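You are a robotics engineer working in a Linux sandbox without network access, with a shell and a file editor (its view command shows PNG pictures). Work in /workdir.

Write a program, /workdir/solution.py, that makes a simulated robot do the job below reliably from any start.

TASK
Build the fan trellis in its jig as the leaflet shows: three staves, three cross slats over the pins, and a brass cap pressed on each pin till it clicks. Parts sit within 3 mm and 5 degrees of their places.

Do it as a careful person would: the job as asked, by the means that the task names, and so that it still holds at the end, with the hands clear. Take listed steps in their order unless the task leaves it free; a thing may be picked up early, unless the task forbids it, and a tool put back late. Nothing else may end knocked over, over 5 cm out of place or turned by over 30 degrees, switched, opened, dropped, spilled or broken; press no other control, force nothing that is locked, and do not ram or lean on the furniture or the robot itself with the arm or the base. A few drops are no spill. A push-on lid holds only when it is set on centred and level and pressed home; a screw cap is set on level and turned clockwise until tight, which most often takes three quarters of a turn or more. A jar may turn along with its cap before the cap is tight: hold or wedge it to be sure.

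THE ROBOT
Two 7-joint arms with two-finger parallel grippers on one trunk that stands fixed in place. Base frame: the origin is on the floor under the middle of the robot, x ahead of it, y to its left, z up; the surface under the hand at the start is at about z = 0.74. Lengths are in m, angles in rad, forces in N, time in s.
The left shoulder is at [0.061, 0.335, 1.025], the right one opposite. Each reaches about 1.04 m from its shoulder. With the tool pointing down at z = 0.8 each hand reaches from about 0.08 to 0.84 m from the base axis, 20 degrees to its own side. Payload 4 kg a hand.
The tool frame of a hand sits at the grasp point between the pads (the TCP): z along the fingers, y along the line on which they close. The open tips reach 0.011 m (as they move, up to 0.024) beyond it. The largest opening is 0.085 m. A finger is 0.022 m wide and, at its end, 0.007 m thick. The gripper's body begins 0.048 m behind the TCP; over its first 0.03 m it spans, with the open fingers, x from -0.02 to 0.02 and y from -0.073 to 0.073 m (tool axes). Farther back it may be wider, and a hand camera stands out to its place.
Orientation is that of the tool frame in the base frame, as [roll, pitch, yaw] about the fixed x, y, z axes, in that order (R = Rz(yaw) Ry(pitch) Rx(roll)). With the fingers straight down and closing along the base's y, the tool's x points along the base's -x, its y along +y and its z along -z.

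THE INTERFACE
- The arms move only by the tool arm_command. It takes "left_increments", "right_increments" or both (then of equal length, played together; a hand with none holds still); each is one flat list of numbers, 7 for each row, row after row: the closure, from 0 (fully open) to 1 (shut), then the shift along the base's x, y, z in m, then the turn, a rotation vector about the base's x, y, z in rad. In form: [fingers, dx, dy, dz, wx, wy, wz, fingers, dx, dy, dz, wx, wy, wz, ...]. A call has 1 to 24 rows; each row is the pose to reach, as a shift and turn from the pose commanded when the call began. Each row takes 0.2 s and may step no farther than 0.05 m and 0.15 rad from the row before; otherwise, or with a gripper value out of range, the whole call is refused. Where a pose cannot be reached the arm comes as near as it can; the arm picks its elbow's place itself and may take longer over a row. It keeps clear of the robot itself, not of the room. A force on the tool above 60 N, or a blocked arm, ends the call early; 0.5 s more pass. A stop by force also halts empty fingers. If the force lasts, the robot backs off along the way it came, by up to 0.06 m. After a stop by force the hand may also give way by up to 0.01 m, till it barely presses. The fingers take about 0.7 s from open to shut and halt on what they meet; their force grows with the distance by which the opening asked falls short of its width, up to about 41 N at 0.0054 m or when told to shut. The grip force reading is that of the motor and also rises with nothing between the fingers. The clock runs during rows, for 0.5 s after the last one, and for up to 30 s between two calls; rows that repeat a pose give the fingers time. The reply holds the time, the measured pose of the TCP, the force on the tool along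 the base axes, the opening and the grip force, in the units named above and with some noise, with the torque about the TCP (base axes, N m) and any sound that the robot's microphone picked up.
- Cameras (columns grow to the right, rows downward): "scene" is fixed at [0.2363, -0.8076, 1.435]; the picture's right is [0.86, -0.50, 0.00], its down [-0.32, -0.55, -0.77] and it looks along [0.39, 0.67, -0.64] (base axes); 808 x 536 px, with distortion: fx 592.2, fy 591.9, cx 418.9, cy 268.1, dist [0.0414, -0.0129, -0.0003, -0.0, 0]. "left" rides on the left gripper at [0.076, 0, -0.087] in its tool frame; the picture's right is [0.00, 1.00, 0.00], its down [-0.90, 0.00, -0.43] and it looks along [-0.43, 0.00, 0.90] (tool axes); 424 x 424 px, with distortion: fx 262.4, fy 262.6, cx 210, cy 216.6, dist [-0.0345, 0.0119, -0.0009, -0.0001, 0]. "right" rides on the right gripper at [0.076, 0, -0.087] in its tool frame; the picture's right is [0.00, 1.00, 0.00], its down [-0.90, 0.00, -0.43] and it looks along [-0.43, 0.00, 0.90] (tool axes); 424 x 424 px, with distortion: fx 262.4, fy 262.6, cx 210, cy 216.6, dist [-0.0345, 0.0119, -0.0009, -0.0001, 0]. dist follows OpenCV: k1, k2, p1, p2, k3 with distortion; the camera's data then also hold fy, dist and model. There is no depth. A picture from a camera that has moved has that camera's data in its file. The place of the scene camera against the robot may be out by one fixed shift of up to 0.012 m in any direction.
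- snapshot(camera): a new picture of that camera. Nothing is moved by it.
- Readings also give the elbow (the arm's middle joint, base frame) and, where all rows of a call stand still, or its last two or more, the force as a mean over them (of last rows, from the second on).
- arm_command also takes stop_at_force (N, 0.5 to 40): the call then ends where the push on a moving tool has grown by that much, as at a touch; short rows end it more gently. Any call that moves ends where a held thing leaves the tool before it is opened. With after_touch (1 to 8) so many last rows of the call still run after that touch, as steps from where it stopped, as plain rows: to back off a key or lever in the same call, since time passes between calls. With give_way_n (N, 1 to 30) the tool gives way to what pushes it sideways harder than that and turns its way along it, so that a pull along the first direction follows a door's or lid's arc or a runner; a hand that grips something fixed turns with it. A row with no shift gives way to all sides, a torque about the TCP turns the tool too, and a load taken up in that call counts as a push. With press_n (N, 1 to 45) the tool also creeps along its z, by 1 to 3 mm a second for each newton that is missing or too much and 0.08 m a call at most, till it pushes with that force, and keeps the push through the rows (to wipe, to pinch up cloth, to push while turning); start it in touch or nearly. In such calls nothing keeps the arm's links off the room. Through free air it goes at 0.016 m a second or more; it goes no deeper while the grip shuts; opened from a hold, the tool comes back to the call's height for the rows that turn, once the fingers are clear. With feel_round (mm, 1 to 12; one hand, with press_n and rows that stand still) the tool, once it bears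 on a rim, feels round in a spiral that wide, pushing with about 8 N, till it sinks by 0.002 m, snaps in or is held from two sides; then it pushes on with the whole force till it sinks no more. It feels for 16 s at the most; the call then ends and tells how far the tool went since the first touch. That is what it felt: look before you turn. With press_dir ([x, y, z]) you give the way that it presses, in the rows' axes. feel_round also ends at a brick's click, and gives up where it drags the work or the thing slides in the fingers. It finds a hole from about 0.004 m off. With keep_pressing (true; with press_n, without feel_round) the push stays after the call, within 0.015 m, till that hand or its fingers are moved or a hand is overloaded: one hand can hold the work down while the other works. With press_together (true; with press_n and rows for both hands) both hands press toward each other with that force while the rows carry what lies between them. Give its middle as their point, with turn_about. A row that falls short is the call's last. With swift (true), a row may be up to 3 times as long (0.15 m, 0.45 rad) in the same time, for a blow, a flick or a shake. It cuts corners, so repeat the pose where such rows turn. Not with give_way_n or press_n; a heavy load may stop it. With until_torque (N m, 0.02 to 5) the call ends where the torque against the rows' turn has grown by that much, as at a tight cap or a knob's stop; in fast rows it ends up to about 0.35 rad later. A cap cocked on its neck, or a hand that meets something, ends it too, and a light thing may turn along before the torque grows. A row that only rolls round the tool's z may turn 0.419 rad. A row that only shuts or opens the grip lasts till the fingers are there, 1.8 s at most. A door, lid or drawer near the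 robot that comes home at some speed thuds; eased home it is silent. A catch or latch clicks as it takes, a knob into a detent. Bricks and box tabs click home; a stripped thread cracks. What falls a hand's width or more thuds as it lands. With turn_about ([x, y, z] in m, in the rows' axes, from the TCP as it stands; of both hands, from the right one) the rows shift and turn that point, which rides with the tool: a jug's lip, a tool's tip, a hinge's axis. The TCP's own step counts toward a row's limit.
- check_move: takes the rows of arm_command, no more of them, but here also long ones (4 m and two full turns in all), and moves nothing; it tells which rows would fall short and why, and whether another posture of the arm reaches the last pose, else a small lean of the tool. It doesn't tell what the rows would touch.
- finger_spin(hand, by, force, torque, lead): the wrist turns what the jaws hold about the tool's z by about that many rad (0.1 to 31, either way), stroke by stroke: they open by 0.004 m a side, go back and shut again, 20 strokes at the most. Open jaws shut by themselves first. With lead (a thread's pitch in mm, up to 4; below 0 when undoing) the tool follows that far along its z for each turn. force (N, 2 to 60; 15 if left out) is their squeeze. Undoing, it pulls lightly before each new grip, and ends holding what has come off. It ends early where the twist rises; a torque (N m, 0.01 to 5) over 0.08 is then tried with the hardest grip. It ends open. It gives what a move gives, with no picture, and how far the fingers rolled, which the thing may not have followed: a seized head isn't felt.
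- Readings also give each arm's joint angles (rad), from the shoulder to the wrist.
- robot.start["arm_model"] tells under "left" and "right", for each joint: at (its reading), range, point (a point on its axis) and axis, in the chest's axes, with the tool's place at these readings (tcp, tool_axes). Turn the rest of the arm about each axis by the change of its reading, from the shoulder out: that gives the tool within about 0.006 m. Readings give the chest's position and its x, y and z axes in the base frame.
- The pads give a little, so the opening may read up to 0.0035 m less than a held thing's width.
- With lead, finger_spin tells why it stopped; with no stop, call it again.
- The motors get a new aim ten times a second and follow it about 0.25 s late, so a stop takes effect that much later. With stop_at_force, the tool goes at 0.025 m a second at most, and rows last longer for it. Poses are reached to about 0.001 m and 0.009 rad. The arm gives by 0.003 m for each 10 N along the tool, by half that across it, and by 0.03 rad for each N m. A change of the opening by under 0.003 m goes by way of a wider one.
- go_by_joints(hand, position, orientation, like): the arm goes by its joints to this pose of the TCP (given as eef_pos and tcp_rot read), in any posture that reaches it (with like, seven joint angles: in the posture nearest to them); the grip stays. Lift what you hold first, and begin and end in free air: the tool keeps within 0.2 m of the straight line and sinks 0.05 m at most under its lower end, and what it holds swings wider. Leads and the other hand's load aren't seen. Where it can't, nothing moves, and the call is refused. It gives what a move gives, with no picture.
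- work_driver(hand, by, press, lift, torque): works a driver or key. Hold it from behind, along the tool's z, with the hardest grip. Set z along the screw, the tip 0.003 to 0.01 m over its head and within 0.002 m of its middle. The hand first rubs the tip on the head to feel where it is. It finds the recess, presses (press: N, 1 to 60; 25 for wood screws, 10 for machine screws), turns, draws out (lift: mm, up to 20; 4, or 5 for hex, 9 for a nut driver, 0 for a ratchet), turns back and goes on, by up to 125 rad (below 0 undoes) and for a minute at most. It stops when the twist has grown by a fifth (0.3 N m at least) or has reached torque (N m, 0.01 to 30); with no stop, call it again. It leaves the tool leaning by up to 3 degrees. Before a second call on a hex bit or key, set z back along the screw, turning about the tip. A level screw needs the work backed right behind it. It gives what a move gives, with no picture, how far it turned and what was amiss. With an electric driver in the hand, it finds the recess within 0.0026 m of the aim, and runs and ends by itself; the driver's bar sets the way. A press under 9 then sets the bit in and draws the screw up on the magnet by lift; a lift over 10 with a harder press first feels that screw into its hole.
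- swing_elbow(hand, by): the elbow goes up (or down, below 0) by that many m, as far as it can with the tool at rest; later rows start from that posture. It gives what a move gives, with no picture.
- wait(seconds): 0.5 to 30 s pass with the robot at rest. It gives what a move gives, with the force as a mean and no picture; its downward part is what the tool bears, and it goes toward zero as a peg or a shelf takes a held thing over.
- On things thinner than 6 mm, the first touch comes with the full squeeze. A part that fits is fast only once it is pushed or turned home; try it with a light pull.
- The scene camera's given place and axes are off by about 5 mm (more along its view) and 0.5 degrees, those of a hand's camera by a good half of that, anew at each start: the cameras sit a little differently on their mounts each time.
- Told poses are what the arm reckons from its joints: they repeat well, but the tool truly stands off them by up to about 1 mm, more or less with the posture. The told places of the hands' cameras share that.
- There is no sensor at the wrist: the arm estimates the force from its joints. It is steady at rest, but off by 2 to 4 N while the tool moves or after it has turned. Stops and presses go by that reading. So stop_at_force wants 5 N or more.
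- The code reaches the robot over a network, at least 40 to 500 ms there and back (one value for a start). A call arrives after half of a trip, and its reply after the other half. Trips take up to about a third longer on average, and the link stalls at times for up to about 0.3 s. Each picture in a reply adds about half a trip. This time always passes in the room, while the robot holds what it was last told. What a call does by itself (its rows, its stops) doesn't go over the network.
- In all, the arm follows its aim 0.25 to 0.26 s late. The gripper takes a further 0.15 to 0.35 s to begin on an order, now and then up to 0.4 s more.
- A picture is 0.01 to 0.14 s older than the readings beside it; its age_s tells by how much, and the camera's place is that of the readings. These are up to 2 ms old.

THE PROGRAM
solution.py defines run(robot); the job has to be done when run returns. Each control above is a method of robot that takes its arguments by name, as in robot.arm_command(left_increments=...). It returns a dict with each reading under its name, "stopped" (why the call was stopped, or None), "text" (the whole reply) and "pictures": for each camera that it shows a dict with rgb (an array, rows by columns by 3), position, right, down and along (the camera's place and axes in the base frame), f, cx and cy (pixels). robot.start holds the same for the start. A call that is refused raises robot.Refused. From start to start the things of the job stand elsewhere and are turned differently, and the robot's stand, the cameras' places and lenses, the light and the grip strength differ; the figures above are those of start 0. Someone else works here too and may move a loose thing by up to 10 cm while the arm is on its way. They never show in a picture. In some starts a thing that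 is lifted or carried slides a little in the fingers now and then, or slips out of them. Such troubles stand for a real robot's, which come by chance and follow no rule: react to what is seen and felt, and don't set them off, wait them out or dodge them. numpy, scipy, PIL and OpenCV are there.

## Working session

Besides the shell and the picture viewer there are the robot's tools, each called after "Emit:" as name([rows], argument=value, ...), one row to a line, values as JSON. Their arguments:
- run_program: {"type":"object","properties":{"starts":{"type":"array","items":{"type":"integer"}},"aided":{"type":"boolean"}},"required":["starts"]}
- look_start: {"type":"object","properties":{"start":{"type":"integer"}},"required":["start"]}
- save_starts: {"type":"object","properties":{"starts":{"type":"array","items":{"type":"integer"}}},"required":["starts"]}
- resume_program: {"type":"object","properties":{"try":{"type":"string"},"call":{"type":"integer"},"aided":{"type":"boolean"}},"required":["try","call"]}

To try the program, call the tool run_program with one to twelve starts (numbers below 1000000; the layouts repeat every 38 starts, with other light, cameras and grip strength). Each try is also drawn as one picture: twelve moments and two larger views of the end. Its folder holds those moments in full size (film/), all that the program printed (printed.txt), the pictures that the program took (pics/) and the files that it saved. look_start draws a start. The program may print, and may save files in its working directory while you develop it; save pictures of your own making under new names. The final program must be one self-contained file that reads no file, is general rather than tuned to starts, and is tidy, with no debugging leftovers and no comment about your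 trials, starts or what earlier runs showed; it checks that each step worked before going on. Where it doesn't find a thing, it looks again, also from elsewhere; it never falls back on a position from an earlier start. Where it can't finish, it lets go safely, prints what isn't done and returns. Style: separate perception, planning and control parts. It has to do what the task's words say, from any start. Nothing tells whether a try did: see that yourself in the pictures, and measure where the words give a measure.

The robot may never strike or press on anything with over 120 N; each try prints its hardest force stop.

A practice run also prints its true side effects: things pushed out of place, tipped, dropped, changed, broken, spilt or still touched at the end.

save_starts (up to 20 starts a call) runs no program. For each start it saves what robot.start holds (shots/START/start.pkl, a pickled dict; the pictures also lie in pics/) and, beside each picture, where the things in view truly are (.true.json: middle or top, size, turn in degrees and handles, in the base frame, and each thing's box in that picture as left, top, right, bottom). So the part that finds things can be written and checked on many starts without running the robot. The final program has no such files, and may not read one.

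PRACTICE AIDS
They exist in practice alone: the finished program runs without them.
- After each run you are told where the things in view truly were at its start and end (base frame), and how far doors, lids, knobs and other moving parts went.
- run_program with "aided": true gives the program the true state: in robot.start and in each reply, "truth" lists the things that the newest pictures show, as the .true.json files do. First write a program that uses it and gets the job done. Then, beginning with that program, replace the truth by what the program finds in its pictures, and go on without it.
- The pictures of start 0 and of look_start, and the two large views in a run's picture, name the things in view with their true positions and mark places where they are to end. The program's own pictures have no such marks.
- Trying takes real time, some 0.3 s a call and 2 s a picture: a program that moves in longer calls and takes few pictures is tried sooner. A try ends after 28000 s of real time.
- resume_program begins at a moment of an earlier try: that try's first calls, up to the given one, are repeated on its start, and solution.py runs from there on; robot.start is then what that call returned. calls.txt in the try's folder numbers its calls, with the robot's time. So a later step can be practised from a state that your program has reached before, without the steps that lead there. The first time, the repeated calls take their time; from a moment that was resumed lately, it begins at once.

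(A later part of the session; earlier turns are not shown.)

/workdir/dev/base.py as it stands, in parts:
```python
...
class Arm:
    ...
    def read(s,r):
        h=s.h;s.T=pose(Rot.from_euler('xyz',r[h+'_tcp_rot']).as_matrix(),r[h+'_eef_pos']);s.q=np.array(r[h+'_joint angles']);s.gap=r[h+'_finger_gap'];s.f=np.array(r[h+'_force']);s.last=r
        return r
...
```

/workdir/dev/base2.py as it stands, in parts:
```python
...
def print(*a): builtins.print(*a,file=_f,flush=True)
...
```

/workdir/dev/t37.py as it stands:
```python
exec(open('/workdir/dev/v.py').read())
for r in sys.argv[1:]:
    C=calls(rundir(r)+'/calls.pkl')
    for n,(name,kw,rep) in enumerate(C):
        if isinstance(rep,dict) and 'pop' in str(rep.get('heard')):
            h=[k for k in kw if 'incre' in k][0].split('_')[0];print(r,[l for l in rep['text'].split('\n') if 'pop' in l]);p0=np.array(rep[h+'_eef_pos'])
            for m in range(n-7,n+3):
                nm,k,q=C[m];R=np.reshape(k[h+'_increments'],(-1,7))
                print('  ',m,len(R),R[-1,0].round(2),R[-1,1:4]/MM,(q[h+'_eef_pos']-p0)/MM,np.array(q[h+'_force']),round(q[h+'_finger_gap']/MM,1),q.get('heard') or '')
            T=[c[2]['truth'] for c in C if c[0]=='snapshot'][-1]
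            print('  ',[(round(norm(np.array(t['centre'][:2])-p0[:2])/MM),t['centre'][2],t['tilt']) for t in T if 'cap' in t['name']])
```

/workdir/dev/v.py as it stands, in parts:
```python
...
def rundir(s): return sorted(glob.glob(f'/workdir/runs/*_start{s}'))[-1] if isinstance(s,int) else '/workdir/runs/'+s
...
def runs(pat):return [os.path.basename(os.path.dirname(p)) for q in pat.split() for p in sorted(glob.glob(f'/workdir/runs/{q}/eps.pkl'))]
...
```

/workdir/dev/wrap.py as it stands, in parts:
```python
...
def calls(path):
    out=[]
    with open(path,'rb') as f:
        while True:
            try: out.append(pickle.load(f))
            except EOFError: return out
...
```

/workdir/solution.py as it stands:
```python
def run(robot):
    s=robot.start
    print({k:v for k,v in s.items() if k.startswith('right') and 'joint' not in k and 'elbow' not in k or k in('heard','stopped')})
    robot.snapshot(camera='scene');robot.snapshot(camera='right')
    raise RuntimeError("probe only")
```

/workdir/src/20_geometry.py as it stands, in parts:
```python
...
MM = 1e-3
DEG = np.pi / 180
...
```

```bash
cd /workdir; sed -n '/^LEAFLET/,/^SLOTS/p' src/20_geometry.py; cat > dev/t42.py <<'E'
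# press curves: travel (mm) and force per step
exec(open('/workdir/dev/v.py').read())
import re
for r in runs(sys.argv[1]):
    C=calls(rundir(r)+'/calls.pkl');L=open(rundir(r)+'/log.txt').read().split('\n')
    for i,l in enumerate(L):
        if '] press' in l and '] grip' in L[i-1]:
            a,b=(int(re.match(r'\[(\d+)',x)[1]) for x in (L[i-1],l));h=[k for k in C[b][1] if 'incr' in k][0].split('_')[0]
            g=lambda n,k:C[n][2][h+k]
            print(r,'lean %3.0f grip %2.0f'%(np.arccos(-Rotation.from_euler('xyz',g(a,'_tcp_rot')).as_matrix()[2,2])/DEG,g(a,'_finger_force')),' '.join('%.1f/%.0f%s'%((g(a,'_eef_pos')[2]-g(n,'_eef_pos')[2])/MM,g(n,'_force')[2]-g(a,'_force')[2],(C[n][2].get('heard') or '')[:1])+(' |' if n==b else '') for n in range(a+1,b+3)))
E
python dev/t42.py '021_start14[0-5] 027_* 025_*'; python dev/t37.py 2>&1 | head -30
```

```text
LEAFLET = ([Slot(NOTCHED)],
           [Slot(PINNED, side) for side in (1, -1)],
           [Slot(SLATS[row], 0, row) for row in range(3)],
           [Slot(CAP, side, row) for side in (1, -1) for row in range(3)])
SLOTS = [slot for step in LEAFLET for slot in step]
021_start140 lean   3 grip 43 0.2/4 0.4/8 1.4/10s 1.6/14 | 1.3/-0 0.6/-1
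021_start140 lean   3 grip 44 0.2/5 0.3/9 1.3/12s 1.3/16 | 0.7/0 0.4/-0
021_start140 lean   3 grip 44 0.3/5 1.6/9s 1.7/14 | 1.3/0 0.6/0
021_start140 lean  26 grip 44 0.3/5 2.1/7 2.9/8s 3.0/14 | 1.5/1 1.6/-1
021_start140 lean  19 grip 44 0.1/4 0.3/8 1.4/9s 1.5/12 | 1.0/-1 -0.3/-0
021_start140 lean  10 grip 44 0.0/4 0.2/8 1.6/9s 2.7/12 | 1.4/1 1.4/-0
021_start141 lean   9 grip 25 0.1/4 0.2/7 1.4/10s 1.5/13 | 1.3/0 0.1/-1
021_start141 lean   0 grip 24 0.2/5 0.3/10 1.1/12s 2.8/15 | 2.0/0 1.8/0
021_start141 lean   0 grip 25 0.3/6 0.4/9 1.4/13s 2.6/15 | 2.1/-0 1.6/0
021_start141 lean   9 grip 24 0.1/2 0.3/5 0.3/9 1.2/11s 1.7/14 | 1.3/-1 0.9/-1
021_start141 lean   0 grip 25 0.2/4 0.4/8 1.3/10s 1.6/12 | 1.1/-0 -0.2/-1
021_start141 lean   0 grip 24 0.3/5 0.4/7 1.5/10s 3.5/12 | 1.8/2 2.1/0
021_start142 lean   1 grip 43 0.1/5 0.3/8 1.2/10s 1.2/14 | 0.6/-0 -0.7/-1
021_start142 lean   0 grip 42 0.2/4 0.3/9 1.4/12s 1.5/16 | 1.0/-0 -0.3/-1
021_start142 lean   1 grip 43 0.2/3 0.5/7 1.3/10s 1.4/12 | 0.9/-2 -0.4/-3
021_start142 lean   8 grip 43 0.2/3 0.3/6 1.5/10s 1.5/12 | 1.0/-0 0.5/-0
021_start142 lean  18 grip 43 0.6/4 0.7/5 1.0/8 2.0/11s 2.1/14 | 1.8/0 0.9/0
021_start142 lean  18 grip 42 0.2/2 0.3/6 0.5/8 1.3/10s 1.4/13 | 0.8/-1 0.9/-1
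021_start143 lean   9 grip 21 0.2/4 0.4/8 1.8/10s 3.4/11 | 2.8/-1 2.4/-0
021_start143 lean   1 grip 21 -0.1/4 0.1/7 1.5/10s 3.6/12 | 3.2/1 2.9/1
021_start143 lean   1 grip 21 0.5/5 0.7/9 2.8/12s 4.3/14 | 4.0/0 3.3/-1
021_start143 lean  19 grip 21 0.2/4 0.6/7 2.1/9s 2.3/11 | 1.5/-0 1.0/1
021_start143 lean   9 grip 21 0.2/5 0.6/10 2.3/11s 3.4/14 | 3.1/0 2.0/-0p
021_start143 lean   0 grip 20 0.1/4 0.3/8 1.5/10s 3.0/13 | 2.5/-0 2.4/-1
021_start144 lean   1 grip 27 0.3/5 0.4/9 1.4/12s 2.0/16 | 1.5/-2 1.2/-2
021_start144 lean   1 grip 27 0.1/3 0.2/5 1.4/9s 1.5/12 | 0.7/-1 0.5/-0
021_start144 lean   8 grip 27 0.2/4 0.5/9 1.4/13s 1.8/16 | 1.6/-0 1.7/-1
021_start144 lean   0 grip 26 0.2/4 0.3/7 1.3/9s 1.4/13 | 1.2/0 1.1/-1
021_start144 lean   9 grip 26 0.2/3 0.4/6 0.8/9 1.8/12s 2.1/14 | 1.8/0 2.0/0
021_start144 lean   0 grip 26 0.3/5 0.5/8 1.5/10s 1.9/14 | 1.8/-0 0.4/-1
021_start145 lean  26 grip 22 0.1/4 0.3/8 1.5/10s 1.8/12 | 1.2/-1 1.1/-1
021_start145 lean   9 grip 22 0.1/3 0.3/6 0.5/7 2.0/10s 2.8/13 | 0.8/-1 2.0/-0
021_start145 lean  18 grip 22 0.2/3 0.3/6 0.5/8 1.8/10s 2.5/13 | 0.5/-0 1.3/-0
021_start145 lean   0 grip 22 0.3/4 0.4/7 1.7/9s 3.8/11 | 3.4/-1 3.1/-1
021_start145 lean   9 grip 22 0.3/4 0.5/7 1.5/9s 1.8/12 | 1.5/-1 0.9/-1
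021_start145 lean   9 grip 22 0.2/4 0.5/9 1.7/11s 2.6/15 | 2.1/-0 1.7/-1
027_start203 lean  18 grip 22 0.2/4 0.5/6 1.0/8 2.3/10s 2.4/14 | 2.2/3 5.1/-2
027_start203 lean  18 grip 22 0.3/3 0.5/6 0.8/8 2.2/11s 2.3/13 | 2.1/3 2.7/2
027_start203 lean  18 grip 22 0.2/4 0.6/7 0.8/10 2.4/11s 3.0/12 | 2.8/4 5.8/1
027_start203 lean  17 grip 21 0.2/4 0.4/6 0.6/8 1.8/12s 1.9/14 | 1.7/3 2.5/3
027_start203 lean   9 grip 22 0.1/3 0.4/6 1.2/8 2.6/11s 2.7/14 | 2.6/3 2.6/-1
027_start203 lean   1 grip 22 0.3/4 0.5/7 1.7/8s 3.4/9 3.6/13 | 3.4/2 4.1/2
025_start153 lean  18 grip 26 0.2/5 0.4/8 0.6/11 2.1/12s 2.4/12 | 2.3/3 2.5/1
025_start153 lean   9 grip 26 0.2/3 0.4/7 1.0/9 2.0/11s 2.8/12 | 2.7/4 6.2/1
025_start153 lean   0 grip 26 0.4/4 0.5/7 1.7/10s 3.3/12 | 3.2/4 3.2/-1
025_start153 lean   0 grip 26 0.2/4 0.4/9 1.4/12s 2.5/14 | 2.5/4 5.1/1
025_start153 lean  18 grip 26 0.3/5 0.8/9 1.9/11s 3.5/13 | 3.4/4 4.6/2
025_start156 lean   9 grip 24 0.2/3 0.5/7 2.3/10s 2.7/12 | 2.6/3 5.4/-3
025_start156 lean  18 grip 23 0.1/4 0.3/6 0.6/9 1.8/11s 2.9/13 | 2.7/4 5.7/0
025_start156 lean  26 grip 24 0.3/6 0.5/9 1.7/12s 3.9/14 | 3.8/6 3.7/0
025_start156 lean   0 grip 24 0.2/5 0.3/10 1.7/13s 3.8/13 | 3.7/4 5.3/3
025_start156 lean   9 grip 24 0.3/4 0.6/8 1.5/10s 3.5/12 | 3.4/4 3.3/-0
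```

```bash
cd /workdir; ls; ls dev src; wc -l src/*; cat dev/mk.sh
```

```text
__pycache__
dev
pics
runs
shots
solution.py
src
start0
dev:
__pycache__
a.png
b.png
base.py
base2.py
cal.pkl
cal6.pkl
chk
cl.py
clean_026.py
clean_034.py
ed.py
exp1.py
fallback_012.py
fallback_019.py
lg
meas.py
mk.sh
mont.py
ov.py
probe.py
replay.py
show.py
showc.py
t1.py
t10.py
t11.py
t12.py
t13.py
t14.py
t15.py
t16.py
t17.py
t18.py
t19.py
t2.py
t20.py
t21.py
t22.py
t23.py
t24.py
t25.py
t26.py
t27.py
t28.py
t29.py
t3.py
t30.py
t31.py
t32.py
t33.pkl
t33.py
t34.py
t35.py
t36.py
t37.py
t38.py
t39.py
t4.py
t40.py
t41.py
t42.py
t5.py
t6.py
t7.py
t8.py
t9.py
u.py
unused.py
v.py
wrap.py
x_bite.py
x_drag.py
x_pop.py
x_tilt.py
x_wood.py

src:
10_head.py
20_geometry.py
30_fit.py
40_detect.py
50_plan.py
60_arm.py
70_job.py
    20 src/10_head.py
   327 src/20_geometry.py
   282 src/30_fit.py
   607 src/40_detect.py
   506 src/50_plan.py
   163 src/60_arm.py
   467 src/70_job.py
  2372 total
#!/bin/bash
# mk.sh clean | dev [drop chance,most drops] [extra.py]
cd /workdir
if [ "$1" = clean ]; then cat src/*.py | grep -v '^ *trace(' > solution.py; else
cat src/*.py $3 > solution.py; echo "
import sys;sys.path.insert(0,'/workdir/dev');import wrap as _w;_w.DROPS[:]=${2:-0,0};run=_w.wrap(run,globals())" >> solution.py; fi
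python -m py_compile solution.py
```

```bash
cd /workdir; cp dev/clean_034.py solution.py; cat src/70_job.py | head -400
```

```text
class Job:
    """The steps of the leaflet. Each is checked, and is taken up anew after a setback."""

    TRIES = 10
    HOVER = 37 * MM
    POISE = 5 * MM
    FIRM, HARD = 10, 33

    def __init__(self, robot):
        self.arms = [Arm(robot, hand) for hand in ("left", "right")]
        self.bench = Bench()
        self.surveys, self.calibrated, self.fresh, self.pressed_again = 0, [], False, set()
        self.inspected, self.troubles, self.slot, self.focus = set(), [], None, None

    def build(self):
        """Builds as much as it can, in the leaflet's order; tells whether the last look bears it all out."""
        failures = Counter()
        while True:
            tasks = [task for task in self.bench.open_slots() or ["last look"] if failures[task] < self.TRIES]
            if not tasks:
                return False
            try:
                if not self.fresh:
                    self.clear_hands()
                    self.survey()
                elif isinstance(tasks[0], Slot):
                    self.fill(*self.choose(tasks))
                else:
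                    self.last_look()
                    if not self.press_again():
                        return True
            except (Setback, np.linalg.LinAlgError) as setback:
                task = self.slot or tasks[0]
                print(f"{task}: {setback}")
                failures[task] += 1
                self.troubles += [] if self.focus is None else [self.focus]
                self.fresh = False
            self.slot = self.focus = None

    def shunned(self, places):
        """A cost for places near which something went wrong before."""
        return sum((norm(places[..., :2] - place[:2]) < 0.02 for place in self.troubles), np.zeros(places.shape[:-1]))

    # ---- moving about and looking ----

    def parking(self, arm):
        return frame(pointing_down(0), (0.4, PARKING_Y * arm.chain.side, TABLE_Z + 0.18))

    def park(self, arm):
        if not arm.parked:
            arm.travel(self.parking(arm), Room(self.bench))
            if abs(arm.joints[Chain.SWIVEL]) > 0.4:
                arm.swing_to(self.parking(arm))
            arm.parked = True

    def travel(self, arm, goal, opening=None):
        """Takes an arm to a pose, with the other one out of the way."""
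        for other in self.arms:
            if other is not arm:
                self.park(other)
        arm.opening = arm.opening if opening is None else opening
        arm.travel(goal, Room(self.bench))

    def overview(self, arm, places):
        views = []
        for pose in plan_overviews(arm.chain, places, Room(self.bench)):
            self.travel(arm, pose, None if arm.load else FULL_GAP)
            views.append(arm.look())
        return views

    def look_at(self, arm, target, distance, count, slant=0.35):
        views, room = [], Room(self.bench)
        for _ in range(count):
            pose = plan_view(arm.chain, arm.aim, target, distance, 0.35 if views else slant, views, room)
            if pose is None:
                raise Setback("there is no way to look at it closely")
            self.travel(arm, pose, FULL_GAP)
            views.append(arm.look())
        return views

    def survey(self):
        """Finds everything on the table anew, from other viewpoints each time."""
        dx, dy = 0.03 * np.sin(2.4 * self.surveys), 0.05 * np.sin(1.7 * self.surveys)
        self.surveys += 1
        places = [(0.46, 0.42), (0.63, 0.42), (0.8, 0.42), (0.8, 0.13), (0.63, 0.13), (0.46, 0.13)]
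        views = {}
        for arm in self.arms:
            views[arm] = self.overview(arm, [(x + dx, (y + dy) * arm.chain.side) for x, y in places])
            if arm not in self.calibrated:
                calibrate(views[arm])
        every = [view for arm in self.arms for view in views[arm]]
        top = TopView(every)
        if not self.bench.find_fixtures(top, every):
            raise Setback("the board or the jig is not to be seen")
        for arm in reversed(self.arms):
            if arm not in self.calibrated:
                self.calibrate(arm, views[arm])
        self.bench.find_parts(top, every)
        trace("survey", *self.bench.bodies())
        self.fresh = True

    def calibrate(self, arm, earlier):
        """Finds the camera's seat and the arm's sag on the jig, and corrects earlier views."""
        jig = self.bench.jig
        views = self.look_at(arm, jig.place, 0.24, 3)
        if not all(self.bench.track([view]) for view in views):
            raise Setback("the jig is not where it was")
        calibrate(views, jig)
        underside = carry(jig.pose, box(steps(165, 5), steps(110, 5), (-12,)))
        sag = np.clip((underside[:, 2] - resting_z(underside, [self.bench.board])).min(), -5 * MM, 5 * MM)
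        trace("calibrated", arm.hand, sag / MM, offset(CAMERA_MOUNT, arm.camera.local) / slack(1, 1))
        arm.sag, arm.aim, jig.local = sag, shift(z=-sag) @ arm.aim, shift(z=-sag) @ jig.local
        for view in earlier:
            view.told = view.local = shift(z=-sag) @ view.told
        self.calibrated.append(arm)

    def nearest_arm(self, place):
        return min(self.arms, key=lambda arm: norm(place - arm.chain.shoulder) + 0.12 * arm.parked)

    def last_look(self):
        """Checks the whole trellis; the hand stays high above it."""
        jig, arm = self.bench.jig, self.nearest_arm(self.bench.jig.place)
        views = self.look_at(arm, jig.place, 0.24, 2) + self.overview(arm, [jig.place[:2]])
        if not self.bench.track(views):
            raise Setback("the jig is not where it was")
        self.bench.review(views)
        if self.bench.open_slots():
            raise Setback("a part is not in its place")

    def unclicked(self):
        """How many of the caps on the pins are not known by their sound to be home."""
        return sum(slot.shape is CAP for slot in self.bench.built) - sum(arm.clicks for arm in self.arms)

    def press_again(self):
        """While some cap is not home, presses one more of them; tells whether it did."""
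        slots = [slot for slot in self.bench.built if slot.shape is CAP and slot not in self.pressed_again]
        if not slots or self.unclicked() <= 0:
            return False
        self.pressed_again.add(slots[-1])
        self.press_with_tips(self.bench.built[slots[-1]], slots[-1])
        return True

    def inspect(self, part, placed):
        """Looks at a loose part from several sides; gives the views."""
        self.focus, arm = part.place, self.nearest_arm(part.place)
        if part.shape is CAP:
            views = self.look_at(arm, part.place, 0.17, 3, slant=0)
        else:
            views = self.look_at(arm, part.place, 0.22 if part.shape in STAVES else 0.19, 2)
        on_jig = JIG.solids[0].distance(carry(inverse(self.bench.jig.pose), part.place) * (1, 1, 0)) < 1 * MM
        if on_jig and not self.bench.track(views, part):
            raise Setback("the jig is not where it was")
        if not (placed and self.bench.confirm(views, part, 0.6) or self.bench.identify(views, part)):
            raise Setback(f"the {part.shape.name} is not where it was")
        self.inspected.add(part)
        return views

    # ---- one part ----

    def choose(self, slots):
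        """The slot to fill next, and the part to fill it with."""
        alike = STAVES if slots[0].shape in STAVES else SLATS if slots[0].shape in SLATS else (CAP,)
        needed = sum(slot.shape in alike for slot in self.bench.empty_slots())
        options, strictness = [], 0.1
        if CAP in alike:
            # A slat with both its caps keeps the staves from rolling, so caps go in pairs, the nearer one first.
            slots, strictness = sorted(slots, key=lambda slot: (slot.row, norm(self.bench.seat(slot)[:2, 3]))), 0.3
        for rank, part in enumerate(part for part in self.bench.loose if part.shape in alike):
            unsure = part.shape in STAVES and part not in self.inspected
            for turn_of_slot, slot in enumerate(slot for slot in slots if part.shape is slot.shape or unsure):
                distance = norm(part.place - self.bench.seat(slot)[:3, 3])
                doubt = 1.5 * (part.shape is not slot.shape or rank >= needed) + self.shunned(part.place)
                # What lies on top of other things, or nearly in a slot already, comes first.
                urgency = 30 * part.place[2] * (part.shape is not CAP) + 3 * (distance < 0.015)
                options.append((distance + doubt + strictness * turn_of_slot - urgency, slot, part))
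        if not options:
            raise Setback("no such part is to be seen")
        return min(options, key=lambda option: option[0])[1:]

    def fill(self, slot, part):
        """Works on a part until it sits in a slot or clicks home, unless it proves of another kind."""
        self.slot, placed = slot, False
        for attempt in range(7):
            views = self.inspect(part, placed and slot.shape is not CAP)
            if part.shape is not slot.shape:
                return
            if self.bench.sits_in(part, slot):
                if slot.shape is CAP:
                    self.press_with_tips(part, slot)
                break
            self.bench.ground(part)
            part, placed, clicked = self.advance(part, slot, views, choosy=attempt == 0)
            if clicked:
                break
        else:
            raise Setback("the part does not come to sit right")
        self.bench.build_in(part, slot)
        trace("BUILT", str(slot))

    def advance(self, part, slot, views, choosy):
        """Moves a part into its slot, or else to a free spot where it can be gripped better.

        Gives the part, whether it went into the slot, and whether it clicked.
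        """
        if choosy and self.shunned(part.place) % 3 == 2:
            self.drag(part)
            return part, False, False
        lie, room = Lie(part), Room(self.bench, part)
        seats = seatings(self.bench.seat(slot), slot.shape)
        to_slot = lie.upright and plan_transfer(self.arms, lie, lambda grasp: (seats, 0), room)
        to_hand = lie.needs_both_hands and plan_transfer(self.arms, lie, lambda grasp: (meetings(lie, room), 0), room)
        if to_hand:
            return self.put_aside(self.hand_over(self.pick(to_hand, part, views))), False, False
        awkward = not to_slot or choosy and to_slot.cost > 10
        to_spot = awkward and plan_regrasp(self.arms, self.bench, part, slot, self.shunned)
        if to_spot:
            return self.set_down(self.pick(to_spot, part, views), to_spot.end), False, False
        if not to_slot:
            self.drag(part)
            return part, False, False
        part, clicked = self.place(self.pick(to_slot, part, views), slot)
        return part, True, clicked

    def pick(self, transfer, part, views):
        """Grips a loose part as a transfer says; gives the arm that holds it."""
        arm, grasp = transfer.arm, transfer.grasp
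        self.travel(arm, shift(z=self.HOVER) @ transfer.start @ grasp.tool, grasp.opening + 0.02)
        views = [view for view in views if view.camera is arm.camera] + [arm.look()]
        if not self.bench.confirm(views, part, 0.35 if part.shape is CAP else 0.45):
            raise Setback(f"the {part.shape.name} has been moved")
        self.bench.ground(part)
        start = frame(transfer.start[:3, :3], part.place) if part.shape is CAP else Lie(part).frames[0]
        goal = start @ grasp.tool
        arm.set_fingers(grasp.opening)
        above = shift(z=20 * MM) @ goal
        arm.follow(glide(arm.aim, above, 10 * MM) + glide(above, goal, 5 * MM) + [goal])
        trace("down", arm.lag / MM)
        if arm.lag[2] > 2.5 * MM:
            raise Setback("the fingers came down on something")
        arm.grip(transfer.lie, grasp)
        self.bench.loose.remove(part)
        self.focus = None
        return arm

    def hand_over(self, giver):
        """Passes a long part to the other hand, which takes it a side further round; gives that arm."""
        taker, room = next(arm for arm in self.arms if arm is not giver), Room(self.bench)
        plan = plan_handover(giver, taker, room)
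        if plan is None:
            raise Setback("the hands cannot meet to turn the part over")
        held, lie, grasp, taken = plan

        def way_out(arm, pose):
            back = pose @ shift(z=-0.04)
            return back, shift(y=0.15 * arm.chain.side) @ back

        self.travel(giver, held @ giver.grasp.tool)
        back, aside = way_out(taker, taken @ grasp.tool)
        taker.opening = grasp.opening + 0.01
        taker.travel(aside, room)
        taker.slide(back, 0.02)
        taker.slide(taken @ grasp.tool, 5 * MM)
        taker.grip(lie, grasp)
        giver.release()
        back, aside = way_out(giver, giver.aim)
        giver.slide(back, 8 * MM)
        giver.slide(aside, 0.03)
        return taker

    def let_go(self, arm):
        """Opens the fingers and lifts them clear; gives the part, which now counts as loose."""
        part = Body(arm.load.shape, arm.pose @ arm.load.local)
        self.bench.loose.append(part)
        arm.release()
        arm.rise(self.HOVER)
        return part

    def set_down(self, arm, end):
        """Sets the held part down; if it touches early here as it did elsewhere, it merely hangs low."""
        self.focus, goal = end[:3, 3], end @ arm.grasp.tool
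        self.travel(arm, shift(z=self.HOVER) @ goal)
        above = shift(z=20 * MM) @ goal
        arm.follow(glide(arm.aim, above, 6 * MM) + glide(above, goal, 4 * MM) + [goal])
        trace("set down", arm.lag / MM)
        if arm.lag[2] > 6 * MM and arm.balked is None:
            arm.balked = end[:3, 3]
            raise Setback("the part touches down too early")
        return self.let_go(arm)

    def put_aside(self, arm):
        """Sets the held part down on a free spot nearby; gives the part."""
        spots, free = free_spots(self.bench, arm.load.shape)
        places = spots[free][:, :3, 3]
        costs = spot_costs(places, arm.pose[:3, 3], arm.load.shape) + 3 * self.shunned(places)
        if arm.balked is not None:
            costs += 3 * (norm(places - arm.balked) < 0.12)
        ends = settings_down(arm.lie, np.eye(4), spots[free], costs)
        _, end = cheapest(arm.chain, *ends(arm.grasp), arm.grasp, Room(self.bench))
        if end is None:
            raise Setback("there is no free spot for the held part")
        return self.set_down(arm, end)

    def place(self, arm, slot):
        """Puts the held part into its slot; gives the part, and whether it clicked home."""
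        clicks = arm.clicks
        for _ in range(3):
            seat = self.take_aim(arm, slot)
            if seat is None:
                self.find_jig(arm)
            elif slot.shape is CAP and self.set_on_pin(arm, seat):
                self.press(arm, clicks)
                return self.let_go(arm), arm.clicks > clicks
            elif slot.shape is not CAP and self.lower(arm, seat):
                return self.let_go(arm), False
        raise Setback("the part does not go in")

    def take_aim(self, arm, slot):
        """Hovers over a slot; gives the pose that the load is to take, or None if the jig is gone."""
        seat = self.bench.seat(slot)
        _, end = cheapest(arm.chain, seatings(seat, slot.shape), 0, arm.grasp, Room(self.bench))
        if end is None:
            raise Setback("the slot cannot be reached with this grip")
        height = self.HOVER - carry(slot.local, slot.shape.corners)[:, 2].min()
        views = []
        for pose in plan_aiming(arm.chain, shift(z=height) @ end @ arm.grasp.tool, slot.shape, Room(self.bench)):
            self.travel(arm, pose)
            views.append(arm.look())
            if not self.bench.track(views, arm.load):
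                return None
        if not self.bench.track_load(views, arm.load, arm.gripped):
            raise Setback("the part does not sit right in the fingers")
        found = self.bench.find_pin(views, slot, arm.load) if slot.shape is CAP else self.bench.seat(slot)
        if found is None:
            raise Setback("the pin is not bare")
        found = found @ inverse(seat) @ end
        goal = found @ inverse(arm.load.local)
        if not arm.chain.allows(arm.chain.track(goal, arm.joints), 0.03):
            raise Setback("the slot cannot be reached as the part now sits in the fingers")
        arm.slide(shift(z=height) @ goal, 10 * MM)
        return found

    def find_jig(self, arm):
        """Looks round for a jig that has been moved, with the load still in the hand."""
        views = self.overview(arm, self.bench.jig.place[:2] + [(-0.05, 0.1), (0.1, 0.1), (0.1, -0.1), (-0.05, -0.1)])
        if not views or not self.bench.find_fixtures(TopView(views), views, arm.load):
            raise Setback("the jig is not where it was")

    def over(self, pose, height):
        return shift(*self.bench.jig.pose[:3, 2] * height) @ pose

    def lower(self, arm, seat):
        """Lowers a stave or slat home, feeling round if it catches lightly; tells whether it got there."""
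        goal = seat @ inverse(arm.load.local)
        arm.home_in(self.over(goal, 25 * MM if arm.load.shape in SLATS else 14 * MM))
        for depth in (1, 3, 5):
            target = self.over(goal, -depth * MM)
            arm.slide(target, 2.5 * MM)
            trace("lowered", arm.lag / MM)
            if arm.lag[2] > 0.7 * MM:
                break
        for radius in (1 * MM, 2 * MM):
            if 3.2 * MM < arm.lag[2] < 8 * MM:
                angles = np.arange(13) * np.pi / 6
                arm.follow([shift(radius * np.cos(a), radius * np.sin(a)) @ target for a in angles] + [target] * 2)
                trace("WIGGLED", arm.lag / MM)
        return arm.lag[2] <= 3.2 * MM

    def set_on_pin(self, arm, seat):
        """Brings the cap's mouth over the pin's tip, lets it centre itself there, and grips it anew."""
        goal, tool = seat @ inverse(arm.load.local), arm.grasp.tool
        lowest = carry(tool, hand_points(round(arm.grasp.width, 3)))[:, 2].min()
        deep = replace(arm.grasp, tool=shift(z=-5 * MM - lowest) @ tool)
        for x, y in ((0, 0), (1.5, 0), (-1.5, 0), (0, 2), (0, -2)):
            tried = shift(*seat[:3, :3] @ (x * MM, y * MM, 0)) @ goal
            arm.home_in(self.over(tried, 13 * MM))
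            arm.slide(self.over(tried, 6.3 * MM), 2 * MM)
            trace("entered", arm.lag / MM)
            if arm.lag[2] < 2.2 * MM:
                arm.release()
                arm.slide(self.over(seat @ deep.tool, 1.5 * MM), 2 * MM)
                arm.grip(arm.lie, deep)
                return True
            arm.slide(self.over(tried, 13 * MM), 2 * MM)
        return False

    def press(self, arm, clicks):
        """Presses down in short steps, until it bears firmly after a new click, or as hard as is safe.

        It then eases off to a light push, so as not to pull the cap loose again.
        """
        up, start, rest = self.bench.jig.pose[:3, 2], arm.pose[:3, 3], arm.force
        for _ in range(14):
            drift, clicked = arm.pose[:3, 3] - start, arm.clicks > clicks
            arm.slide(shift(*-3 * MM * up - 0.6 * (drift - up * (drift @ up))) @ arm.aim, 2 * MM)
            if (arm.force - rest) @ up > (self.FIRM if clicked else self.HARD) or arm.lag @ up > 28 * MM:
                break
        trace("press", (arm.pose[:3, 3] - start) / MM, arm.lag / MM, arm.force - rest, arm.clicks - clicks)
        arm.slide(frame(arm.aim[:3, :3], start + up * ((arm.pose[:3, 3] - start) @ up - 2.5 * MM)), 4 * MM)

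    def reach_with_tips(self, place, part):
```

```bash
cd /workdir; sed -n 400,470p src/70_job.py; cat src/60_arm.py; cat src/10_head.py
```

```text
    def reach_with_tips(self, place, part):
        """Brings the tips of shut fingers just over a place on a part; gives the arm."""
        plan = plan_touch(self.arms, place, Room(self.bench, part))
        if plan is None:
            raise Setback(f"no hand gets at the {part.shape.name}")
        arm, pose = plan
        self.travel(arm, shift(z=25 * MM) @ pose, opening=0)
        arm.home_in(shift(z=self.POISE) @ pose)
        return arm

    def press_with_tips(self, cap, slot):
        """Presses home a cap that stands on its pin."""
        arm = self.reach_with_tips(carry(self.bench.seat(slot), 7.5 * MM * UP), cap)
        self.press(arm, arm.clicks)
        arm.rise(self.HOVER)

    def drag(self, part):
        """Draws a part that cannot be gripped into the open, with the finger tips lightly on it."""
        way = plan_drag(part, self.nearest_arm(part.place).chain.hub, Room(self.bench, part))
        top = np.r_[part.place[:2], resting_z(part.place[None], [part])]
        arm = self.reach_with_tips(top + 4 * MM * unit(way), part)
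        for depth in (self.POISE + 1 * MM, *[1.5 * MM] * 4):
            arm.slide(shift(z=-depth) @ arm.aim, 2 * MM)
            if arm.lag[2] > 1.2 * MM:
                break
        arm.slide(shift(*way) @ arm.aim, 3 * MM)
        trace("DRAGGED", way / MM, arm.lag / MM)
        arm.rise(self.HOVER)
        part.local = shift(*0.7 * way) @ part.local

    def clear_hands(self):
        """Sets down what a hand still holds, and lifts the hands clear of all things."""
        for arm in self.arms:
            if arm.load and arm.holds():
                self.put_aside(arm)
            arm.load = self.focus = None
            if arm.aim[2, 3] < TABLE_Z + 0.11:
                arm.rise(TABLE_Z + 0.12 - arm.aim[2, 3])

    def begin(self):
        """Brings both elbows up and the hands out to the sides."""
        for arm in self.arms:
            with suppress(Setback):
                arm.swing_to(self.parking(arm))
                arm.parked = True

    def finish(self):
        """Leaves both hands empty and clear; with no free spot, a load is set down where it is."""
        with suppress(Setback):
            self.clear_hands()
        for arm in (arm for arm in self.arms if arm.load):
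            with suppress(Setback):
                arm.slide(shift(z=TABLE_Z - arm.aim[2, 3]) @ arm.aim, 4 * MM, stop_at_force=6)
            with suppress(Setback):
                self.let_go(arm)


def run(robot):
    job = Job(robot)
    job.begin()
    try:
        done = job.build()
    finally:
        job.finish()
    undone = [str(slot) for slot in job.bench.empty_slots()]
    undone += ["the last look"] if not (done or undone) else []
    undone += [f"the click of {job.unclicked()} of the caps"] if job.unclicked() > 0 else []
    print("Not done: " + ", ".join(undone) if undone else "The trellis is built, and all six caps have clicked home.")
# ==================================================================================================
# CONTROL
# ==================================================================================================

class Setback(Exception):
    """A step did not work out; the job looks round again and takes it up anew."""


class Arm:
    """One arm with its gripper and camera.

    `aim` is the pose that it was last told to take; `sag` is how far it stands below its readings.
    `balked` is where its load last touched down too early, if it did.
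    `clicks` counts the caps heard to snap home during its calls, less those heard to pop loose.
    """

    ROWS_PER_CALL = 22

    def __init__(self, robot, hand):
        self.robot, self.hand = robot, hand
        chest = frame_of(robot.start["chest axes"], robot.start["chest position"])
        self.chain = Chain(robot.start["arm_model"][hand], chest)
        self.camera = Camera(hand)
        self.opening, self.sag, self.parked, self.clicks = FULL_GAP, 0.0, False, 0
        self.load = self.grasp = self.lie = self.balked = None
        self._read(robot.start)
        self.aim = self.pose

    def _read(self, reply):
        axes = Rotation.from_euler("xyz", reply[f"{self.hand}_tcp_rot"]).as_matrix()
        self.pose = shift(z=-self.sag) @ frame(axes, reply[f"{self.hand}_eef_pos"])
        self.joints = np.array(reply[f"{self.hand}_joint angles"])
        self.force = np.array(reply[f"{self.hand}_force"])
        self.gap = reply[f"{self.hand}_finger_gap"]
        self._listen(reply)

    def _listen(self, reply):
        heard = str(reply.get("heard"))
        self.clicks += heard.count("snap") + heard.count("click") - heard.count("pop")

    @property
    def lag(self):
        """How far the tool is held off its aim; the arm is springy, so this tells of a push."""
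        return self.pose[:3, 3] - self.aim[:3, 3]

    @property
    def gripped(self):
        """The load's pose in the tool frame as the fingers closed on it."""
        return inverse(self.grasp.tool) @ self.lie.local

    def _command(self, control, goal, **arguments):
        try:
            reply = control(**arguments)
        except self.robot.Refused as refusal:
            raise Setback(f"a move of the {self.hand} arm was refused: {refusal}") from refusal
        self._read(reply)
        self.aim = self.pose if reply["stopped"] else goal
        if reply["stopped"]:
            raise Setback(f"the {self.hand} arm was stopped: {reply['stopped']}")
        if self.load and not self.holds():
            raise Setback(f"the {self.load.shape.name} is no longer in the fingers")

    def holds(self):
        return self.gap > self.grasp.width / 2

    def follow(self, poses, **options):
        closure = float(np.clip(1 - self.opening / FULL_GAP, 0, 1))
        for first in range(0, len(poses), self.ROWS_PER_CALL):
            batch = poses[first:first + self.ROWS_PER_CALL]
            rows = [[closure, *(pose[:3, 3] - self.aim[:3, 3]), *rotvec(pose[:3, :3] @ self.aim[:3, :3].T)]
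                    for pose in batch]
            options[f"{self.hand}_increments"] = np.ravel(rows).tolist()
            self._command(self.robot.arm_command, batch[-1], **options)

    def slide(self, goal, step, **options):
        """Goes straight to a pose nearby, by `step` a row, and comes to rest."""
        self.follow(glide(self.aim, goal, step) + [goal], **options)

    def home_in(self, goal):
        """Goes to a pose in free air nearby, and makes up for what it falls short by."""
        for _ in range(4):
            self.slide(goal, 5 * MM)
            lag = self.lag
            self.aim = shift(z=-lag[2]) @ self.pose
            if norm(lag[:2]) < 0.3 * MM:
                break
        self.aim = shift(z=np.clip(self.lag[2], -1 * MM, 1 * MM)) @ self.aim

    def rise(self, height):
        """Goes up, square to the jaws so that the fingers sweep nothing along."""
        across = self.aim[:3, 1]
        self.slide(shift(*height * unit(UP - across * across[2])) @ self.aim, 10 * MM)

    def set_fingers(self, opening):
        self.opening = opening
        self.follow([self.aim])

    def grip(self, lie, grasp):
        self.set_fingers(0)
        trace("grip", self.gap / MM, self.lag / MM)
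        if not -4 * MM < self.gap - grasp.width < lie.excess:
            self.set_fingers(grasp.opening)
            raise Setback(f"the fingers did not close on the {lie.shape.name}")
        self.lie, self.grasp, self.balked = lie, grasp, None
        self.load = Body(lie.shape, self.gripped, hand=self.hand)

    def release(self):
        self.load = None
        self.set_fingers(self.grasp.opening)

    def swing_to(self, goal):
        """Goes by the joints to a pose in free air, which also brings the elbow up."""
        joints = self.chain.posture(goal)
        if joints is None:
            raise Setback(f"the {self.hand} arm has no posture for a pose")
        self._command(self.robot.go_by_joints, goal, hand=self.hand, like=joints.tolist(),
                      position=(goal[:3, 3] + self.sag * UP).tolist(),
                      orientation=Rotation.from_matrix(goal[:3, :3]).as_euler("xyz").tolist())

    def travel(self, goal, room):
        """Goes to a pose over all that lies about, with room for a long load to slide down unseen."""
        points = hand_points(round(self.gap if self.load else self.opening, 2))
        if self.load:
            sliding = shift(z=0 if self.load.shape is CAP else 12 * MM)
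            points = np.vstack([points, carry(sliding @ self.load.local, self.load.shape.corners)])

        def go(pose):
            route = plan_route(self.chain, self.joints, self.aim, pose, points, room, 0.025 if self.load else 0.045)
            if route:
                self.follow(route + [pose])
            return bool(route)

        self.parked = False
        if not go(goal):
            hub = at_hub(self.chain, self.aim, straight=True)
            if not go(hub):
                self.rise(0.06)
                self.slide(hub, 0.03)
            with suppress(Setback):
                self.swing_to(hub)
            if not go(goal):
                self.swing_to(at_hub(self.chain, goal, straight=True))
                if not go(goal):
                    raise Setback(f"the {self.hand} arm finds no way to its goal")
        for _ in range(2):
            miss = offset(goal, self.pose)
            if norm(miss[:3]) < 3 * MM and norm(miss[3:]) < 1.5 * DEG:
                return
            trace("SHORT", miss / slack(1, 1))
            self.aim = self.pose
            if norm(miss[:3]) < 15 * MM:
                self.slide(goal, 5 * MM)
        self.aim = self.pose
        raise Setback(f"the {self.hand} arm fell short of its goal")

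    def look(self):
        reply = self.robot.snapshot(camera=self.hand)
        self._listen(reply)
        view = View(reply["pictures"][self.hand], self.camera, self.gap, self.sag)
        self.aim = view.told
        return view


"""Builds the fan trellis in its jig: notched stave, pinned staves, cross slats, brass caps.

GEOMETRY    poses, and the shapes of the kit's parts and of the gripper
PERCEPTION  finds the parts in the hand cameras' pictures and fits their poses to the edges seen
PLANNING    arm kinematics, viewpoints, grasps and free spots
CONTROL     moves, guarded contacts, and the checked steps of the job

Lengths are in metres and angles in radians; shapes alone are written in millimetres.
"""
import itertools
from collections import Counter
from contextlib import suppress
from dataclasses import dataclass, replace
from functools import lru_cache

import cv2
import numpy as np
from scipy.spatial import ConvexHull, cKDTree
from scipy.spatial.transform import Rotation
```

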